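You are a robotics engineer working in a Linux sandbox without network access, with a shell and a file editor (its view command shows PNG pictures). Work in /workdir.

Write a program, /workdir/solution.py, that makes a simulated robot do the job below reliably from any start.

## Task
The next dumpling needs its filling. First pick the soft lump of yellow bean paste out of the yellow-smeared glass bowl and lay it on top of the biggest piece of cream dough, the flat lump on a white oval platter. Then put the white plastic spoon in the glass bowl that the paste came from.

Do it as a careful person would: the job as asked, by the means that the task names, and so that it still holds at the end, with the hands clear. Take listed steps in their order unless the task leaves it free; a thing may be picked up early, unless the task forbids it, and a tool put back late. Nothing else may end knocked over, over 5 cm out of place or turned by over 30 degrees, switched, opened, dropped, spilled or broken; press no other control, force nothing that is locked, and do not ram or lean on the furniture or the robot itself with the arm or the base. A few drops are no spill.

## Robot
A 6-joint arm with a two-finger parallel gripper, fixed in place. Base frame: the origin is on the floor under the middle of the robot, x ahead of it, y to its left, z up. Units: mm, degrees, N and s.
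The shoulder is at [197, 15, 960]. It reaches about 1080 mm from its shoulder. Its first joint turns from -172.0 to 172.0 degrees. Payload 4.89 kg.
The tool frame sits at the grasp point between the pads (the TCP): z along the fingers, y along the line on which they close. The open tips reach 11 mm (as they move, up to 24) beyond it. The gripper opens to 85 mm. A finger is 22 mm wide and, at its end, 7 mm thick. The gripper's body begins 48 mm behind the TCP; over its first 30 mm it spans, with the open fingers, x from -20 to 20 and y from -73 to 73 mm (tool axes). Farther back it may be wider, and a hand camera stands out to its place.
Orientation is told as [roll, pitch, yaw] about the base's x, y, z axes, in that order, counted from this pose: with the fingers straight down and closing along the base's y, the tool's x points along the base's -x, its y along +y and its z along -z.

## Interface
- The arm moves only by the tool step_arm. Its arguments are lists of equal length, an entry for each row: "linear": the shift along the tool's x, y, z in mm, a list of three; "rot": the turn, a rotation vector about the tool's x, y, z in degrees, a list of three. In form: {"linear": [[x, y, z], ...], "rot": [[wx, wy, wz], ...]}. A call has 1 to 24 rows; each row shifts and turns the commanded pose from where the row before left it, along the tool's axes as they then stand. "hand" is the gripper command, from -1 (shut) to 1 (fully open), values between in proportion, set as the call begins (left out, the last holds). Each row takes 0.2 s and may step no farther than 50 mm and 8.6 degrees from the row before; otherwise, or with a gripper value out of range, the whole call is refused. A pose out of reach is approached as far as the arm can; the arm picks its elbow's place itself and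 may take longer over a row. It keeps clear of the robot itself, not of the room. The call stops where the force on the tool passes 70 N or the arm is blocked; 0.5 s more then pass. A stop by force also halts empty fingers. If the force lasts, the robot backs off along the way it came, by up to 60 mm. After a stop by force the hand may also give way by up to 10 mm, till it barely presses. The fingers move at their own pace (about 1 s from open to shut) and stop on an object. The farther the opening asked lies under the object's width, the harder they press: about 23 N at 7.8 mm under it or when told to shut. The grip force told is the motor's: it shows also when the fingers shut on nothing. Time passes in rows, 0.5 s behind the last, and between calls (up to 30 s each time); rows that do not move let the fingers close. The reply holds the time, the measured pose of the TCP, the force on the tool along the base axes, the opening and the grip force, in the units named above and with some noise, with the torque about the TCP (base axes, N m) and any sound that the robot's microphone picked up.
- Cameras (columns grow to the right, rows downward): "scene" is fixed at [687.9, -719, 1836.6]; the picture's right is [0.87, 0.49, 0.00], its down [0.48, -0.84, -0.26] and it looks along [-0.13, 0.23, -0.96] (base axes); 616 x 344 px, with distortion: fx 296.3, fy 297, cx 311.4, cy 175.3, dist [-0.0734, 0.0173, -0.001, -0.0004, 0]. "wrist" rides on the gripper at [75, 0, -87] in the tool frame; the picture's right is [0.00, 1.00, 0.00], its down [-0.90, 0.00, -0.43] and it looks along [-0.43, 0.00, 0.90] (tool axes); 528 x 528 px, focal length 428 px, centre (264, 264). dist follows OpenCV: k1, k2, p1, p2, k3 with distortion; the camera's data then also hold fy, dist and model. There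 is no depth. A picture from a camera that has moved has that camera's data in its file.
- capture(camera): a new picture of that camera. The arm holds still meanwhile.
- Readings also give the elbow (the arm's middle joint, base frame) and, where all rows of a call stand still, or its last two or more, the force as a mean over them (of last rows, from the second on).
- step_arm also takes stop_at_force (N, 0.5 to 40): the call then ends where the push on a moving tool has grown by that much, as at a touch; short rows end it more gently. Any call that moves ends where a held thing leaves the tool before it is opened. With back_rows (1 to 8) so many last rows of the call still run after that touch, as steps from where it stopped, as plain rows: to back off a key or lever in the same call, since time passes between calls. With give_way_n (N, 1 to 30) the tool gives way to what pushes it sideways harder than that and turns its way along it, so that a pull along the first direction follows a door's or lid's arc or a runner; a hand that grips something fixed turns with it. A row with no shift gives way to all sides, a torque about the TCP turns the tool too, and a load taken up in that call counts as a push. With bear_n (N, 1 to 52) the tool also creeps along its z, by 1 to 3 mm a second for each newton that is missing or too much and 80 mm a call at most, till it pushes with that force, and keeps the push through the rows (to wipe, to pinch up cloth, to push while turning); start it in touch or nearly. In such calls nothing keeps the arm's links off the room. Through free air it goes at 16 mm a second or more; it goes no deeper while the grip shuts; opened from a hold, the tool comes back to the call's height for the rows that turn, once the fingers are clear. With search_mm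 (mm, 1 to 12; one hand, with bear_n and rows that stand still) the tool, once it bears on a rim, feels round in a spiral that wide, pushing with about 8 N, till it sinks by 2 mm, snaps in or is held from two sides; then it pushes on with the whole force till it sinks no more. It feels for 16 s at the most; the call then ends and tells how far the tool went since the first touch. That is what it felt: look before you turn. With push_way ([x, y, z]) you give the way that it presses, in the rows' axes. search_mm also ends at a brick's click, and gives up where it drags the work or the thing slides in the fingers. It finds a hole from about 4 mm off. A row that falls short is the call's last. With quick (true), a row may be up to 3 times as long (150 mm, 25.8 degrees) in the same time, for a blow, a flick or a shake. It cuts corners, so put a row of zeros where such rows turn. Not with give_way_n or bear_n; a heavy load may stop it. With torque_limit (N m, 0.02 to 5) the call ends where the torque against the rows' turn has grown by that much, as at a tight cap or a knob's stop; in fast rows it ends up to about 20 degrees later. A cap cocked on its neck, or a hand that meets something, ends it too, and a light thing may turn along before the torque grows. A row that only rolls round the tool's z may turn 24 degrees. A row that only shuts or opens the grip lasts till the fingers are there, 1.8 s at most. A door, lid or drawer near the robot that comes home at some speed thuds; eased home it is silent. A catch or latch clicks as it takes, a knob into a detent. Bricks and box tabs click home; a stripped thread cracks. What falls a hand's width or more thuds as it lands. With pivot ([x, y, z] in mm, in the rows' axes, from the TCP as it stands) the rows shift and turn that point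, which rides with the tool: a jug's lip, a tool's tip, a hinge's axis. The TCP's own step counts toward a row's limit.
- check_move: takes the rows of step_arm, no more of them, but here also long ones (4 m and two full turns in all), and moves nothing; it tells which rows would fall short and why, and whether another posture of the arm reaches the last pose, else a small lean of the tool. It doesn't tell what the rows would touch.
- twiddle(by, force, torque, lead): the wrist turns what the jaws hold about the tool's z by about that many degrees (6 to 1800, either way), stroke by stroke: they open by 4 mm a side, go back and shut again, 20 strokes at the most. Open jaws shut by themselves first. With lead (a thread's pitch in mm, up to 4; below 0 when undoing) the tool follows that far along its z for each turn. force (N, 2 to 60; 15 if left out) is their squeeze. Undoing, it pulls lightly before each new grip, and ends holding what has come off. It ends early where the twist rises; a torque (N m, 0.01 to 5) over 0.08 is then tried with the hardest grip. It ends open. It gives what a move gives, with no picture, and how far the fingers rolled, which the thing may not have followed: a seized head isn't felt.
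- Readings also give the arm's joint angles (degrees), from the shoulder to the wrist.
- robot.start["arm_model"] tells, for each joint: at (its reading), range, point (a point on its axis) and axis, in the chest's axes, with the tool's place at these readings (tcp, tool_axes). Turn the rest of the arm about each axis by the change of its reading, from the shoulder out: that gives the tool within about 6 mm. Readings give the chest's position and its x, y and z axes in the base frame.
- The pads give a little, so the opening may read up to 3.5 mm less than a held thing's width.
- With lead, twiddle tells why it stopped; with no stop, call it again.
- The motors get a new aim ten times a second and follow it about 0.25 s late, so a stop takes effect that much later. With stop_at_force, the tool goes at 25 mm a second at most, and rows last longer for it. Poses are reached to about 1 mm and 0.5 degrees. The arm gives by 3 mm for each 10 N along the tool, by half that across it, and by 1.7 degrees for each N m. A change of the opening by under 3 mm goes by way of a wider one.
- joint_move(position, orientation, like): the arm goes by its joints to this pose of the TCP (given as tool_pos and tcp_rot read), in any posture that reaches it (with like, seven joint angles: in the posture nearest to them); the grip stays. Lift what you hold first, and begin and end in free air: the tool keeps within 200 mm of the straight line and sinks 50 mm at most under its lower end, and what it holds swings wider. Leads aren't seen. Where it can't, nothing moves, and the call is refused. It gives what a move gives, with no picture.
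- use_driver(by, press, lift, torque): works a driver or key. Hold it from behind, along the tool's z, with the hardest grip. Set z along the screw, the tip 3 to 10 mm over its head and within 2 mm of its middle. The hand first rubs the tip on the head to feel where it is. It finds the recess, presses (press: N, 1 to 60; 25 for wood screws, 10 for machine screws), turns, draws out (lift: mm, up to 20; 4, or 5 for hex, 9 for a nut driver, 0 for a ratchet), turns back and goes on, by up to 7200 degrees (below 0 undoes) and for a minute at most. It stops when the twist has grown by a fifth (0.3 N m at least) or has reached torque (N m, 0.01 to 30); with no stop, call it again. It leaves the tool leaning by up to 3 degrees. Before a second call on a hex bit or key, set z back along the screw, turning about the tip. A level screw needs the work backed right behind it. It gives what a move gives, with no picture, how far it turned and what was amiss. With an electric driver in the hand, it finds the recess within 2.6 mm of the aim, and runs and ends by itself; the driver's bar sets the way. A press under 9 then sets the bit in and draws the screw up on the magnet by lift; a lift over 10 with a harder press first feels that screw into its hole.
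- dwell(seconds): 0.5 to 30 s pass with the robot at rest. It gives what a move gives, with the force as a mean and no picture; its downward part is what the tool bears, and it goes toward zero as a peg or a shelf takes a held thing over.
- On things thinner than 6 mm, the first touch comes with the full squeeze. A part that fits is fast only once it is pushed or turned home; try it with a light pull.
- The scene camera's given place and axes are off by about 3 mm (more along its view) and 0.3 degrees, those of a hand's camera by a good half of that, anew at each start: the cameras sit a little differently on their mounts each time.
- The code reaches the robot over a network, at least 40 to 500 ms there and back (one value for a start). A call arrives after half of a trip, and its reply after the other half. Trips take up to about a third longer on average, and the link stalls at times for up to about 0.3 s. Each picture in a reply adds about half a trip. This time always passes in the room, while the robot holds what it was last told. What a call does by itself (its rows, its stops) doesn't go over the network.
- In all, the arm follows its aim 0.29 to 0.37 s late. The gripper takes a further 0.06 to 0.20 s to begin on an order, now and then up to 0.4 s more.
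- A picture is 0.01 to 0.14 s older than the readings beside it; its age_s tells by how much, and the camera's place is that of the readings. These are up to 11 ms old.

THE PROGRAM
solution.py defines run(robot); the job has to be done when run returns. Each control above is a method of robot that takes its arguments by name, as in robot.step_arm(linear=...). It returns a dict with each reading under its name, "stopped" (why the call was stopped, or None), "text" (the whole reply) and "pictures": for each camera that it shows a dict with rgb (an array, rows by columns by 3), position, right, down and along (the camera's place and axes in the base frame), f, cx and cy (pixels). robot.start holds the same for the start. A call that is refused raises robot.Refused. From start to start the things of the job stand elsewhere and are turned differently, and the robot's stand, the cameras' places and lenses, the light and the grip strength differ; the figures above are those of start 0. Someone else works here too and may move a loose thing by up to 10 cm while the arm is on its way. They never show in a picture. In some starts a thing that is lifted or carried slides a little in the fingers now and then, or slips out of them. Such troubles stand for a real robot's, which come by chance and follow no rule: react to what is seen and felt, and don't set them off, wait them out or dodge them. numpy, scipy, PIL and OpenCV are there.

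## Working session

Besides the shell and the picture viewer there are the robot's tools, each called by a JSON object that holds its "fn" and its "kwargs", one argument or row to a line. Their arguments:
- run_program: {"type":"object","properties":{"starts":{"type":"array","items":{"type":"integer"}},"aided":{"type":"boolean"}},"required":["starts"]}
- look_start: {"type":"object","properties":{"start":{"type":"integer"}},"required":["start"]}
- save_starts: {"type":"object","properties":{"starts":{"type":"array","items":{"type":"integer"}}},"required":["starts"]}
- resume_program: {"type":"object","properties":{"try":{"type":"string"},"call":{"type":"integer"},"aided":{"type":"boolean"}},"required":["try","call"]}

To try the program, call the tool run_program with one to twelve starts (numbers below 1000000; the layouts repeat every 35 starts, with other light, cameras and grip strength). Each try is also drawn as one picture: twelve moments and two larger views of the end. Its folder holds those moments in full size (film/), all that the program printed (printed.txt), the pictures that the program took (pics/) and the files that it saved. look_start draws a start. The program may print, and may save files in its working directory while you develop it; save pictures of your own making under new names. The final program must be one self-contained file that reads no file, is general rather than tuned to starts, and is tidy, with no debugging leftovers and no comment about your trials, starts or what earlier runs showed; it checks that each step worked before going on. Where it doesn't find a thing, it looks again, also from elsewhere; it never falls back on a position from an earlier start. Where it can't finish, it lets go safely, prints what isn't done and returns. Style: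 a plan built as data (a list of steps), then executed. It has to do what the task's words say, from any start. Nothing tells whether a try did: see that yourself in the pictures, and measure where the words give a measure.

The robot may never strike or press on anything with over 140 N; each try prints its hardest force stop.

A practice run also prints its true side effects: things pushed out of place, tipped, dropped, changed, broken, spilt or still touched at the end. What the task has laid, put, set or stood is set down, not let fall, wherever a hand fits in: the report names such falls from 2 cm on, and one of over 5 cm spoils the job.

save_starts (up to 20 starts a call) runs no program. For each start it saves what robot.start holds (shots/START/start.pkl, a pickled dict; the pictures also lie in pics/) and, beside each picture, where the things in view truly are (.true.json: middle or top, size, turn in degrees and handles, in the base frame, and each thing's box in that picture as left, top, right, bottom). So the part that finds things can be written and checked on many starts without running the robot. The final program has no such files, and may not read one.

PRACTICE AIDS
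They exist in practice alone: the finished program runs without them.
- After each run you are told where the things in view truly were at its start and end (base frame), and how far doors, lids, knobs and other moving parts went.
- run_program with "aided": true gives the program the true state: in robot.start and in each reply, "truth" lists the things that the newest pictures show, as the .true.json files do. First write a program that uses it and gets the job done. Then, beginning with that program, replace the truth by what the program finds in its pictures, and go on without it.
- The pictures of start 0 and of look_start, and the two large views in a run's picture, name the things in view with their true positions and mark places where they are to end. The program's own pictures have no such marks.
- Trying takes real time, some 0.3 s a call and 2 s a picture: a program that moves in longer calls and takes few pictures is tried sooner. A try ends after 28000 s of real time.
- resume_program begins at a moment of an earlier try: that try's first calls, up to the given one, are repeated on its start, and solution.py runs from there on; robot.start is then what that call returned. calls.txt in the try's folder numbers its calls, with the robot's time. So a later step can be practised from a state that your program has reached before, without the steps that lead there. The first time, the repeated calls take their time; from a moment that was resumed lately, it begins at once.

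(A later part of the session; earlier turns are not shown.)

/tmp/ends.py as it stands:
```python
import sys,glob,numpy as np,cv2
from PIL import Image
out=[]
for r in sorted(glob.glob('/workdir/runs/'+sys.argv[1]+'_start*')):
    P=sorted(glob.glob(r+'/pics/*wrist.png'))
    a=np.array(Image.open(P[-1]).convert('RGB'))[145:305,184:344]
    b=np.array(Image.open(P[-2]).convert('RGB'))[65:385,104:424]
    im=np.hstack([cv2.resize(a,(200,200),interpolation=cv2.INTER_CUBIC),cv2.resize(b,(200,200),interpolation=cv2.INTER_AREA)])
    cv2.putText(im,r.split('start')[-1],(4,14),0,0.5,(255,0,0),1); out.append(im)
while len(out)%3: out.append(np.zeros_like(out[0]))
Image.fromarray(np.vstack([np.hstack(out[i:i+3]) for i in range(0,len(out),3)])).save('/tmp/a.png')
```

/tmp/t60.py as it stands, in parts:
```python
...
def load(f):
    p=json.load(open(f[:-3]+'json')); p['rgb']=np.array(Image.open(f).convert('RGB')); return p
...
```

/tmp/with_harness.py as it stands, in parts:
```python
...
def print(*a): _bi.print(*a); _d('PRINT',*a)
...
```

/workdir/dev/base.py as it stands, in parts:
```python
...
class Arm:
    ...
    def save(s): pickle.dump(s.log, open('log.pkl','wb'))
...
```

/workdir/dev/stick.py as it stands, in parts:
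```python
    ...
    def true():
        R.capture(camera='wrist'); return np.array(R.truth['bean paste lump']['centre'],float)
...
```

View /tmp/a.png

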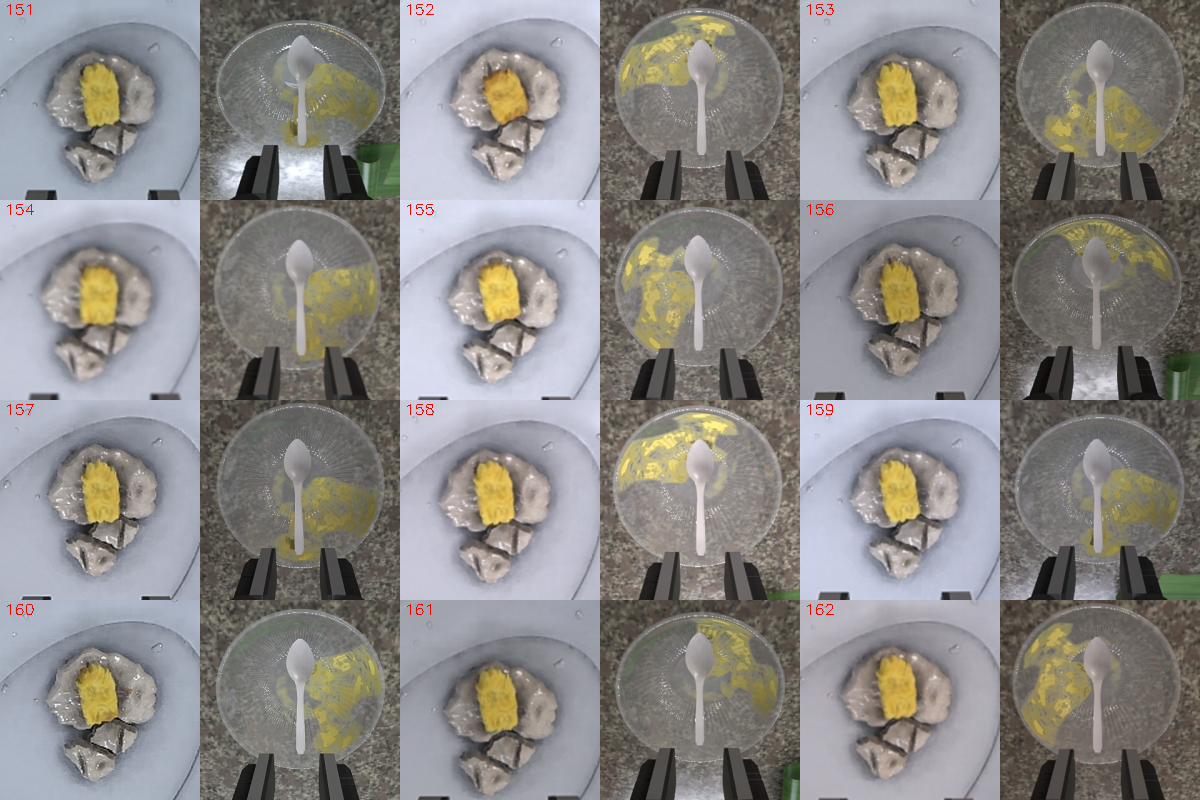

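{"fn": "run_program", "kwargs": {
  "starts": [163,164,165,166,167,168,169,170,171,172,173,174]
}}

```text
start 163: the program ran to its end; ended at 111 s after 55 calls; force stops 0; side effects: none; picture: runs/081_start163/film.png
truly, at the start (base frame, mm): bean paste lump middle [741.0, -560.0, 805.0]; dough lump middle [748.0, -277.0, 810.0]; plastic spoon middle [859.0, -298.0, 823.0], turned -174.0 degrees; glass paste bowl middle [645.0, -693.0, 832.0], turned -107.0 degrees; leaf shred middle [583.0, -459.0, 801.0]; leaf shred middle [588.0, -468.0, 801.0]
truly, at the end (base frame, mm): bean paste lump middle [745.0, -277.0, 821.0]; dough lump middle [748.0, -277.0, 810.0]; plastic spoon middle [655.0, -701.0, 832.0], turned 131.0 degrees; glass paste bowl middle [645.0, -693.0, 832.0], turned -107.0 degrees; dough piece middle [776.0, -280.0, 811.0]; dough piece middle [784.0, -298.0, 811.0]; oval platter middle [793.0, -323.0, 818.0], turned -150.0 degrees; untied leaf parcel middle [842.0, -380.0, 810.0]; untied leaf parcel middle [810.0, -410.0, 811.0]; rice bowl middle [1049.0, -452.0, 826.0], turned -135.0 degrees; tied leaf parcel middle [1089.0, -185.0, 810.0]; tied leaf parcel middle [1099.0, -218.0, 813.0]; leaf tie middle [1119.0, -260.0, 817.0]; glass oil bowl middle [992.0, -579.0, 832.0], turned -135.0 degrees
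truly, parts that move: top island drawer unit drawer slides from 0 (shut) to 475 (open) mm: 0 at the start, 0 to 0 on the way, 0 at the end
Done: the paste lies on the dough and the spoon in the paste bowl.

start 164: the program ran to its end; ended at 158 s after 75 calls; force stops 0; side effects: none; picture: runs/081_start164/film.png
truly, at the start (base frame, mm): bean paste lump middle [671.0, -560.0, 805.0]; dough lump middle [677.0, -277.0, 810.0]; plastic spoon middle [788.0, -298.0, 823.0], turned -174.0 degrees; glass paste bowl middle [569.0, -626.0, 832.0], turned 91.0 degrees; dinner plate middle [297.0, -820.0, 812.0], turned -135.0 degrees; leaf shred middle [512.0, -459.0, 801.0]; leaf shred middle [518.0, -468.0, 801.0]
truly, at the end (base frame, mm): bean paste lump middle [676.0, -279.0, 821.0]; dough lump middle [677.0, -277.0, 810.0]; plastic spoon middle [577.0, -637.0, 832.0], turned 130.0 degrees; glass paste bowl middle [569.0, -627.0, 832.0], turned 91.0 degrees; dough piece middle [706.0, -280.0, 811.0]; dough piece middle [713.0, -298.0, 811.0]; oval platter middle [723.0, -323.0, 818.0], turned -150.0 degrees; untied leaf parcel middle [771.0, -380.0, 810.0]; untied leaf parcel middle [739.0, -410.0, 811.0]; rice bowl middle [978.0, -452.0, 826.0], turned -135.0 degrees; glass oil bowl middle [921.0, -579.0, 832.0], turned -135.0 degrees
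truly, parts that move: top island drawer unit drawer slides from 0 (shut) to 475 (open) mm: 0 at the start, 0 to 0 on the way, 0 at the end
Done: the paste lies on the dough and the spoon in the paste bowl.

start 165: the program ran to its end; ended at 120 s after 57 calls; force stops 0; side effects: none; picture: runs/081_start165/film.png
truly, at the start (base frame, mm): bean paste lump middle [741.0, -560.0, 805.0]; dough lump middle [748.0, -277.0, 810.0]; plastic spoon middle [859.0, -298.0, 823.0], turned -174.0 degrees; glass paste bowl middle [726.0, -695.0, 832.0], turned 82.0 degrees; leaf shred middle [583.0, -459.0, 801.0]; leaf shred middle [588.0, -468.0, 801.0]
truly, at the end (base frame, mm): bean paste lump middle [747.0, -279.0, 821.0]; dough lump middle [748.0, -277.0, 810.0]; plastic spoon middle [742.0, -710.0, 834.0], turned 134.0 degrees; glass paste bowl middle [726.0, -695.0, 832.0], turned 82.0 degrees; dough piece middle [776.0, -280.0, 811.0]; dough piece middle [784.0, -298.0, 811.0]; oval platter middle [793.0, -323.0, 818.0], turned -150.0 degrees; untied leaf parcel middle [842.0, -380.0, 810.0]; untied leaf parcel middle [810.0, -410.0, 811.0]; tied leaf parcel middle [1089.0, -185.0, 810.0]; glass oil bowl middle [992.0, -579.0, 832.0], turned -135.0 degrees
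truly, parts that move: top island drawer unit drawer slides from 0 (shut) to 475 (open) mm: 0 at the start, 0 to 0 on the way, 0 at the end
Done: the paste lies on the dough and the spoon in the paste bowl.

start 166: the program ran to its end; ended at 117 s after 55 calls; force stops 0; side effects: none; picture: runs/081_start166/film.png
truly, at the start (base frame, mm): bean paste lump middle [706.0, -524.0, 805.0]; dough lump middle [712.0, -242.0, 810.0]; plastic spoon middle [824.0, -263.0, 823.0], turned -174.0 degrees; glass paste bowl middle [551.0, -614.0, 832.0], turned 121.0 degrees
truly, at the end (base frame, mm): bean paste lump middle [713.0, -244.0, 821.0]; dough lump middle [712.0, -242.0, 810.0]; plastic spoon middle [565.0, -625.0, 832.0], turned 129.0 degrees; glass paste bowl middle [551.0, -615.0, 832.0], turned 121.0 degrees; dough piece middle [741.0, -245.0, 811.0]; dough piece middle [749.0, -263.0, 811.0]; oval platter middle [758.0, -287.0, 818.0], turned -150.0 degrees; untied leaf parcel middle [806.0, -345.0, 810.0]; untied leaf parcel middle [775.0, -374.0, 811.0]; leaf shred middle [553.0, -433.0, 801.0]; rice bowl middle [1013.0, -417.0, 826.0], turned -135.0 degrees; tied leaf parcel middle [1054.0, -150.0, 810.0]; tied leaf parcel middle [1064.0, -182.0, 813.0]; leaf tie middle [1083.0, -225.0, 817.0]; glass oil bowl middle [956.0, -544.0, 832.0], turned -135.0 degrees; tied leaf parcel middle [1091.0, -153.0, 810.0]
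truly, parts that move: top island drawer unit drawer slides from 0 (shut) to 475 (open) mm: 0 at the start, 0 to 0 on the way, 0 at the end; third island drawer unit drawer slides from 0 (shut) to 475 (open) mm: 0 at the start, 0 to 0 on the way, 0 at the end
Done: the paste lies on the dough and the spoon in the paste bowl.

start 167: the program ran to its end; ended at 108 s after 55 calls; force stops 0; side effects: none; picture: runs/081_start167/film.png
truly, at the start (base frame, mm): bean paste lump middle [671.0, -489.0, 805.0]; dough lump middle [677.0, -207.0, 810.0]; plastic spoon middle [788.0, -227.0, 823.0], turned -174.0 degrees; glass paste bowl middle [485.0, -537.0, 832.0], turned -137.0 degrees; dough piece middle [706.0, -209.0, 811.0]; dough piece middle [713.0, -228.0, 811.0]; oval platter middle [723.0, -252.0, 818.0], turned -150.0 degrees; leaf shred middle [512.0, -388.0, 801.0]; leaf shred middle [518.0, -397.0, 801.0]; untied leaf parcel middle [739.0, -339.0, 811.0]; untied leaf parcel middle [771.0, -309.0, 810.0]
truly, at the end (base frame, mm): bean paste lump middle [675.0, -207.0, 821.0]; dough lump middle [677.0, -207.0, 810.0]; plastic spoon middle [489.0, -542.0, 831.0], turned 128.0 degrees; glass paste bowl middle [485.0, -537.0, 832.0], turned -136.0 degrees; dough piece middle [706.0, -209.0, 811.0]; dough piece middle [714.0, -228.0, 811.0]; oval platter middle [723.0, -252.0, 818.0], turned -150.0 degrees; untied leaf parcel middle [771.0, -309.0, 810.0]; untied leaf parcel middle [739.0, -339.0, 811.0]; leaf shred middle [512.0, -388.0, 801.0]; leaf shred middle [518.0, -397.0, 801.0]; tie offcut middle [995.0, -109.0, 814.0]; tied leaf parcel middle [1018.0, -115.0, 810.0]; tied leaf parcel middle [1029.0, -147.0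, 813.0]; leaf tie middle [1048.0, -189.0, 817.0]
truly, parts that move: top island drawer unit drawer slides from 0 (shut) to 475 (open) mm: 0 at the start, 0 to 0 on the way, 0 at the end
Done: the paste lies on the dough and the spoon in the paste bowl.

start 168: the program ran to its end; ended at 114 s after 55 calls; force stops 0; side effects: none; picture: runs/081_start168/film.png
truly, at the start (base frame, mm): bean paste lump middle [635.0, -524.0, 805.0]; dough lump middle [642.0, -242.0, 810.0]; plastic spoon middle [753.0, -263.0, 823.0], turned -174.0 degrees; glass paste bowl middle [628.0, -691.0, 832.0], turned 178.0 degrees; leaf shred middle [476.0, -424.0, 801.0]; leaf shred middle [482.0, -433.0, 801.0]
truly, at the end (base frame, mm): bean paste lump middle [640.0, -243.0, 821.0]; dough lump middle [642.0, -242.0, 810.0]; plastic spoon middle [633.0, -699.0, 831.0], turned 129.0 degrees; glass paste bowl middle [628.0, -691.0, 832.0], turned 178.0 degrees; dough piece middle [670.0, -245.0, 811.0]; dough piece middle [678.0, -263.0, 811.0]; oval platter middle [687.0, -288.0, 818.0], turned -150.0 degrees; untied leaf parcel middle [736.0, -345.0, 810.0]; untied leaf parcel middle [704.0, -375.0, 811.0]; rice bowl middle [943.0, -417.0, 826.0], turned -135.0 degrees; tied leaf parcel middle [983.0, -150.0, 810.0]; tied leaf parcel middle [993.0, -182.0, 813.0]; leaf tie middle [1013.0, -225.0, 817.0]; glass oil bowl middle [886.0, -544.0, 832.0], turned -135.0 degrees
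truly, parts that move: top island drawer unit drawer slides from 0 (shut) to 475 (open) mm: 0 at the start, 0 to 0 on the way, 0 at the end
Done: the paste lies on the dough and the spoon in the paste bowl.

start 169: the program ran to its end; ended at 125 s after 55 calls; force stops 0; side effects: none; picture: runs/081_start169/film.png
truly, at the start (base frame, mm): bean paste lump middle [706.0, -525.0, 805.0]; dough lump middle [712.0, -242.0, 810.0]; plastic spoon middle [824.0, -263.0, 823.0], turned -174.0 degrees; glass paste bowl middle [629.0, -701.0, 832.0], turned -52.0 degrees; dough piece middle [741.0, -245.0, 811.0]; dough piece middle [749.0, -263.0, 811.0]; oval platter middle [758.0, -288.0, 818.0], turned -151.0 degrees
truly, at the end (base frame, mm): bean paste lump middle [710.0, -245.0, 821.0]; dough lump middle [712.0, -242.0, 810.0]; plastic spoon middle [635.0, -710.0, 831.0], turned 129.0 degrees; glass paste bowl middle [629.0, -701.0, 832.0], turned -52.0 degrees; dough piece middle [741.0, -245.0, 811.0]; dough piece middle [749.0, -263.0, 811.0]; oval platter middle [758.0, -288.0, 818.0], turned -151.0 degrees; untied leaf parcel middle [806.0, -345.0, 810.0]; untied leaf parcel middle [775.0, -375.0, 811.0]; rice bowl middle [1013.0, -417.0, 826.0], turned -135.0 degrees; glass oil bowl middle [956.0, -544.0, 832.0], turned -135.0 degrees
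truly, parts that move: top island drawer unit drawer slides from 0 (shut) to 475 (open) mm: 0 at the start, 0 to 0 on the way, 0 at the end
Done: the paste lies on the dough and the spoon in the paste bowl.

start 170: the program ran to its end; ended at 111 s after 55 calls; force stops 0; side effects: none; picture: runs/081_start170/film.png
truly, at the start (base frame, mm): bean paste lump middle [671.0, -489.0, 805.0]; dough lump middle [677.0, -207.0, 810.0]; plastic spoon middle [788.0, -227.0, 823.0], turned -174.0 degrees; glass paste bowl middle [627.0, -655.0, 832.0], turned 51.0 degrees; leaf shred middle [512.0, -388.0, 801.0]; leaf shred middle [518.0, -397.0, 801.0]; dough piece middle [706.0, -209.0, 811.0]; dough piece middle [713.0, -228.0, 811.0]; oval platter middle [723.0, -252.0, 818.0], turned -150.0 degrees; untied leaf parcel middle [739.0, -339.0, 811.0]; untied leaf parcel middle [771.0, -309.0, 810.0]
truly, at the end (base frame, mm): bean paste lump middle [676.0, -206.0, 821.0]; dough lump middle [677.0, -207.0, 810.0]; plastic spoon middle [638.0, -663.0, 832.0], turned 133.0 degrees; glass paste bowl middle [627.0, -655.0, 832.0], turned 51.0 degrees; dough piece middle [706.0, -209.0, 811.0]; dough piece middle [714.0, -228.0, 811.0]; oval platter middle [723.0, -252.0, 818.0], turned -151.0 degrees; untied leaf parcel middle [771.0, -309.0, 810.0]; untied leaf parcel middle [739.0, -339.0, 811.0]; rice bowl middle [978.0, -381.0, 826.0], turned -135.0 degrees; glass oil bowl middle [921.0, -508.0, 832.0], turned -135.0 degrees
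truly, parts that move: top island drawer unit drawer slides from 0 (shut) to 475 (open) mm: 0 at the start, 0 to 0 on the way, 0 at the end
Done: the paste lies on the dough and the spoon in the paste bowl.

start 171: the program ran to its end; ended at 103 s after 55 calls; force stops 0; side effects: none; picture: runs/081_start171/film.png
truly, at the start (base frame, mm): bean paste lump middle [706.0, -525.0, 805.0]; dough lump middle [712.0, -242.0, 810.0]; plastic spoon middle [824.0, -263.0, 823.0], turned -174.0 degrees; glass paste bowl middle [684.0, -685.0, 832.0], turned 113.0 degrees
truly, at the end (base frame, mm): bean paste lump middle [711.0, -241.0, 821.0]; dough lump middle [712.0, -242.0, 810.0]; plastic spoon middle [695.0, -693.0, 832.0], turned 133.0 degrees; glass paste bowl middle [684.0, -686.0, 832.0], turned 113.0 degrees; dough piece middle [741.0, -245.0, 811.0]; dough piece middle [749.0, -263.0, 811.0]; oval platter middle [758.0, -288.0, 818.0], turned -150.0 degrees; untied leaf parcel middle [806.0, -345.0, 810.0]; untied leaf parcel middle [775.0, -375.0, 811.0]; rice bowl middle [1013.0, -417.0, 826.0], turned -135.0 degrees; glass oil bowl middle [956.0, -544.0, 832.0], turned -135.0 degrees
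truly, parts that move: top island drawer unit drawer slides from 0 (shut) to 475 (open) mm: 0 at the start, 0 to 0 on the way, 0 at the end
Done: the paste lies on the dough and the spoon in the paste bowl.

start 172: the program ran to its end; ended at 99 s after 55 calls; force stops 0; side effects: none; picture: runs/081_start172/film.png
truly, at the start (base frame, mm): bean paste lump middle [671.0, -489.0, 805.0]; dough lump middle [677.0, -207.0, 810.0]; plastic spoon middle [788.0, -228.0, 823.0], turned -174.0 degrees; glass paste bowl middle [692.0, -663.0, 832.0], turned -146.0 degrees; leaf shred middle [512.0, -388.0, 801.0]; leaf shred middle [518.0, -397.0, 801.0]; dinner plate middle [297.0, -750.0, 812.0], turned -135.0 degrees
truly, at the end (base frame, mm): bean paste lump middle [675.0, -206.0, 821.0]; dough lump middle [677.0, -207.0, 810.0]; plastic spoon middle [700.0, -671.0, 831.0], turned 133.0 degrees; glass paste bowl middle [692.0, -663.0, 832.0], turned -146.0 degrees; dough piece middle [706.0, -209.0, 811.0]; dough piece middle [713.0, -228.0, 811.0]; oval platter middle [723.0, -252.0, 818.0], turned -150.0 degrees; untied leaf parcel middle [771.0, -310.0, 810.0]; untied leaf parcel middle [739.0, -339.0, 811.0]; rice bowl middle [978.0, -381.0, 826.0], turned -135.0 degrees; tied leaf parcel middle [1018.0, -115.0, 810.0]; tied leaf parcel middle [1029.0, -147.0, 813.0]; leaf tie middle [1048.0, -190.0, 817.0]; glass oil bowl middle [921.0, -509.0, 832.0], turned -135.0 degrees
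truly, parts that move: top island drawer unit drawer slides from 0 (shut) to 475 (open) mm: 0 at the start, 0 to 0 on the way, 0 at the end
Done: the paste lies on the dough and the spoon in the paste bowl.

start 173: the program ran to its end; ended at 106 s after 55 calls; force stops 0; side effects: none; picture: runs/081_start173/film.png
truly, at the start (base frame, mm): bean paste lump middle [706.0, -524.0, 805.0]; dough lump middle [712.0, -242.0, 810.0]; plastic spoon middle [824.0, -263.0, 823.0], turned -174.0 degrees; glass paste bowl middle [691.0, -727.0, 832.0], turned -173.0 degrees; leaf shred middle [547.0, -424.0, 801.0]; leaf shred middle [553.0, -433.0, 801.0]; dough piece middle [741.0, -245.0, 811.0]; dough piece middle [749.0, -263.0, 811.0]; oval platter middle [758.0, -288.0, 818.0], turned -150.0 degrees; untied leaf parcel middle [775.0, -374.0, 811.0]; untied leaf parcel middle [806.0, -345.0, 810.0]
truly, at the end (base frame, mm): bean paste lump middle [709.0, -243.0, 821.0]; dough lump middle [712.0, -242.0, 810.0]; plastic spoon middle [700.0, -740.0, 832.0], turned 131.0 degrees; glass paste bowl middle [691.0, -728.0, 832.0], turned -173.0 degrees; dough piece middle [741.0, -245.0, 811.0]; dough piece middle [749.0, -263.0, 811.0]; oval platter middle [758.0, -288.0, 818.0], turned -150.0 degrees; untied leaf parcel middle [806.0, -345.0, 810.0]; untied leaf parcel middle [775.0, -374.0, 811.0]; rice bowl middle [1013.0, -417.0, 826.0], turned -135.0 degrees; leaf tie middle [1083.0, -225.0, 817.0]; glass oil bowl middle [956.0, -544.0, 832.0], turned -135.0 degrees
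truly, parts that move: top island drawer unit drawer slides from 0 (shut) to 475 (open) mm: 0 at the start, 0 to 0 on the way, 0 at the end
Done: the paste lies on the dough and the spoon in the paste bowl.

start 174: the program ran to its end; ended at 99 s after 55 calls; force stops 0; side effects: none; picture: runs/081_start174/film.png
truly, at the start (base frame, mm): bean paste lump middle [706.0, -524.0, 805.0]; dough lump middle [712.0, -242.0, 810.0]; plastic spoon middle [824.0, -263.0, 823.0], turned -174.0 degrees; glass paste bowl middle [625.0, -681.0, 832.0], turned 113.0 degrees; leaf shred middle [547.0, -424.0, 801.0]; leaf shred middle [553.0, -433.0, 801.0]
truly, at the end (base frame, mm): bean paste lump middle [712.0, -245.0, 821.0]; dough lump middle [712.0, -242.0, 810.0]; plastic spoon middle [630.0, -691.0, 831.0], turned 131.0 degrees; glass paste bowl middle [625.0, -681.0, 832.0], turned 113.0 degrees; dough piece middle [741.0, -245.0, 811.0]; dough piece middle [749.0, -263.0, 811.0]; oval platter middle [758.0, -287.0, 818.0], turned -150.0 degrees; untied leaf parcel middle [806.0, -345.0, 810.0]; untied leaf parcel middle [775.0, -374.0, 811.0]; rice bowl middle [1013.0, -417.0, 826.0], turned -135.0 degrees; leaf tie middle [1083.0, -225.0, 817.0]; glass oil bowl middle [956.0, -544.0, 832.0], turned -135.0 degrees
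truly, parts that move: top island drawer unit drawer slides from 0 (shut) to 475 (open) mm: 0 at the start, 0 to 0 on the way, 0 at the end
Done: the paste lies on the dough and the spoon in the paste bowl.
```

```bash
cd /workdir; cmp solution.py dev/final_v3.py && echo same; ls runs | cut -c1-3 | sort -u | tail -3; python3 /tmp/ends.py 081
```

```text
same
079
080
081
```

View /tmp/a.png

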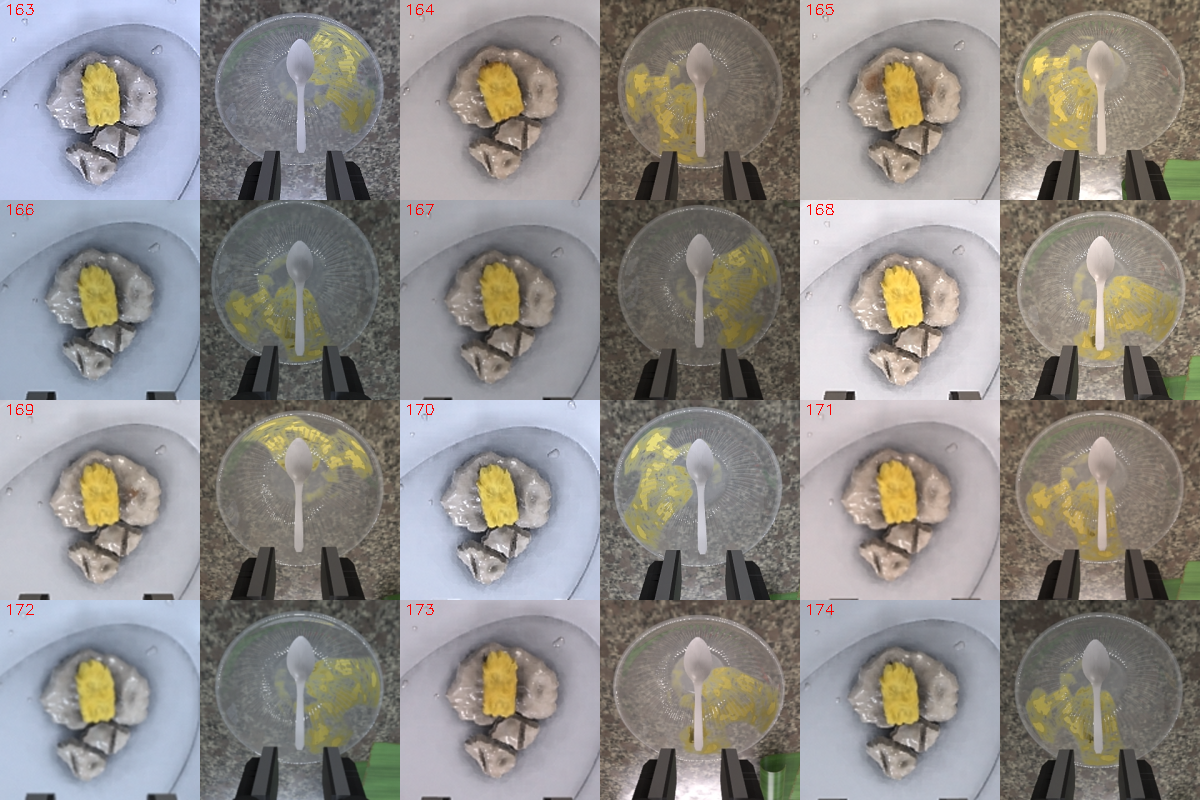

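```bash
cd /workdir; cat > /tmp/t63.py <<'EOF'
import sys,glob,numpy as np,cv2
from PIL import Image
out=[]
for r in sys.argv[1:]:
    P=sorted(glob.glob('/workdir/runs/'+r+'/pics/*wrist.png'))
    a=np.array(Image.open(P[-1]).convert('RGB'))[170:270,214:314]
    im=cv2.resize(a,(250,250),interpolation=cv2.INTER_CUBIC)
    cv2.putText(im,r.split('start')[-1],(4,14),0,0.5,(255,0,0),1); out.append(im)
while len(out)%4: out.append(np.zeros_like(out[0]))
Image.fromarray(np.vstack([np.hstack(out[i:i+4]) for i in range(0,len(out),4)])).save('/tmp/a.png')
EOF
python3 /tmp/t63.py 081_start165 081_start169 080_start160 081_start163; python3 - <<'EOF'
import json,glob
for f in sorted(glob.glob('/workdir/shots/0/*true.json')+glob.glob('/workdir/shots/0/pics/*true.json'))[:1]:
    d=json.load(open(f)); d=d if isinstance(d,list) else d.get('things',d)
    for t in d:
        if 'dough' in t['name'] or 'paste lump' in t['name']: print(t)
EOF
grep -h "lay_paste/lower/feel/send.*1.5" runs/07[6-9]*/debug.txt | grep -c stopped; grep -h "choose.*counter" runs/07[6-9]*/debug.txt | grep None | sed "s/.*'counter', //; s/)//" | sort -n | uniq -c | tr '\n' ' '
```

```text
{'name': 'bean paste lump', 'centre': [671.0, -560.0, 805.0], 'corners': [[686.0, -565.0, 802.0], [668.0, -545.0, 805.0], [656.0, -549.0, 806.0], [677.0, -576.0, 803.0]], 'top_z': 812.0, 'box': [325, 207, 332, 217]}
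{'name': 'dough lump', 'centre': [677.0, -277.0, 810.0], 'corners': [[685.0, -306.0, 810.0], [702.0, -256.0, 809.0], [672.0, -252.0, 810.0], [655.0, -293.0, 810.0]], 'top_z': 817.0, 'box': [360, 140, 376, 154]}
5
      4 799.7       6 799.8       8 799.9      24 800.0       1 800.1       1 800.2 
```

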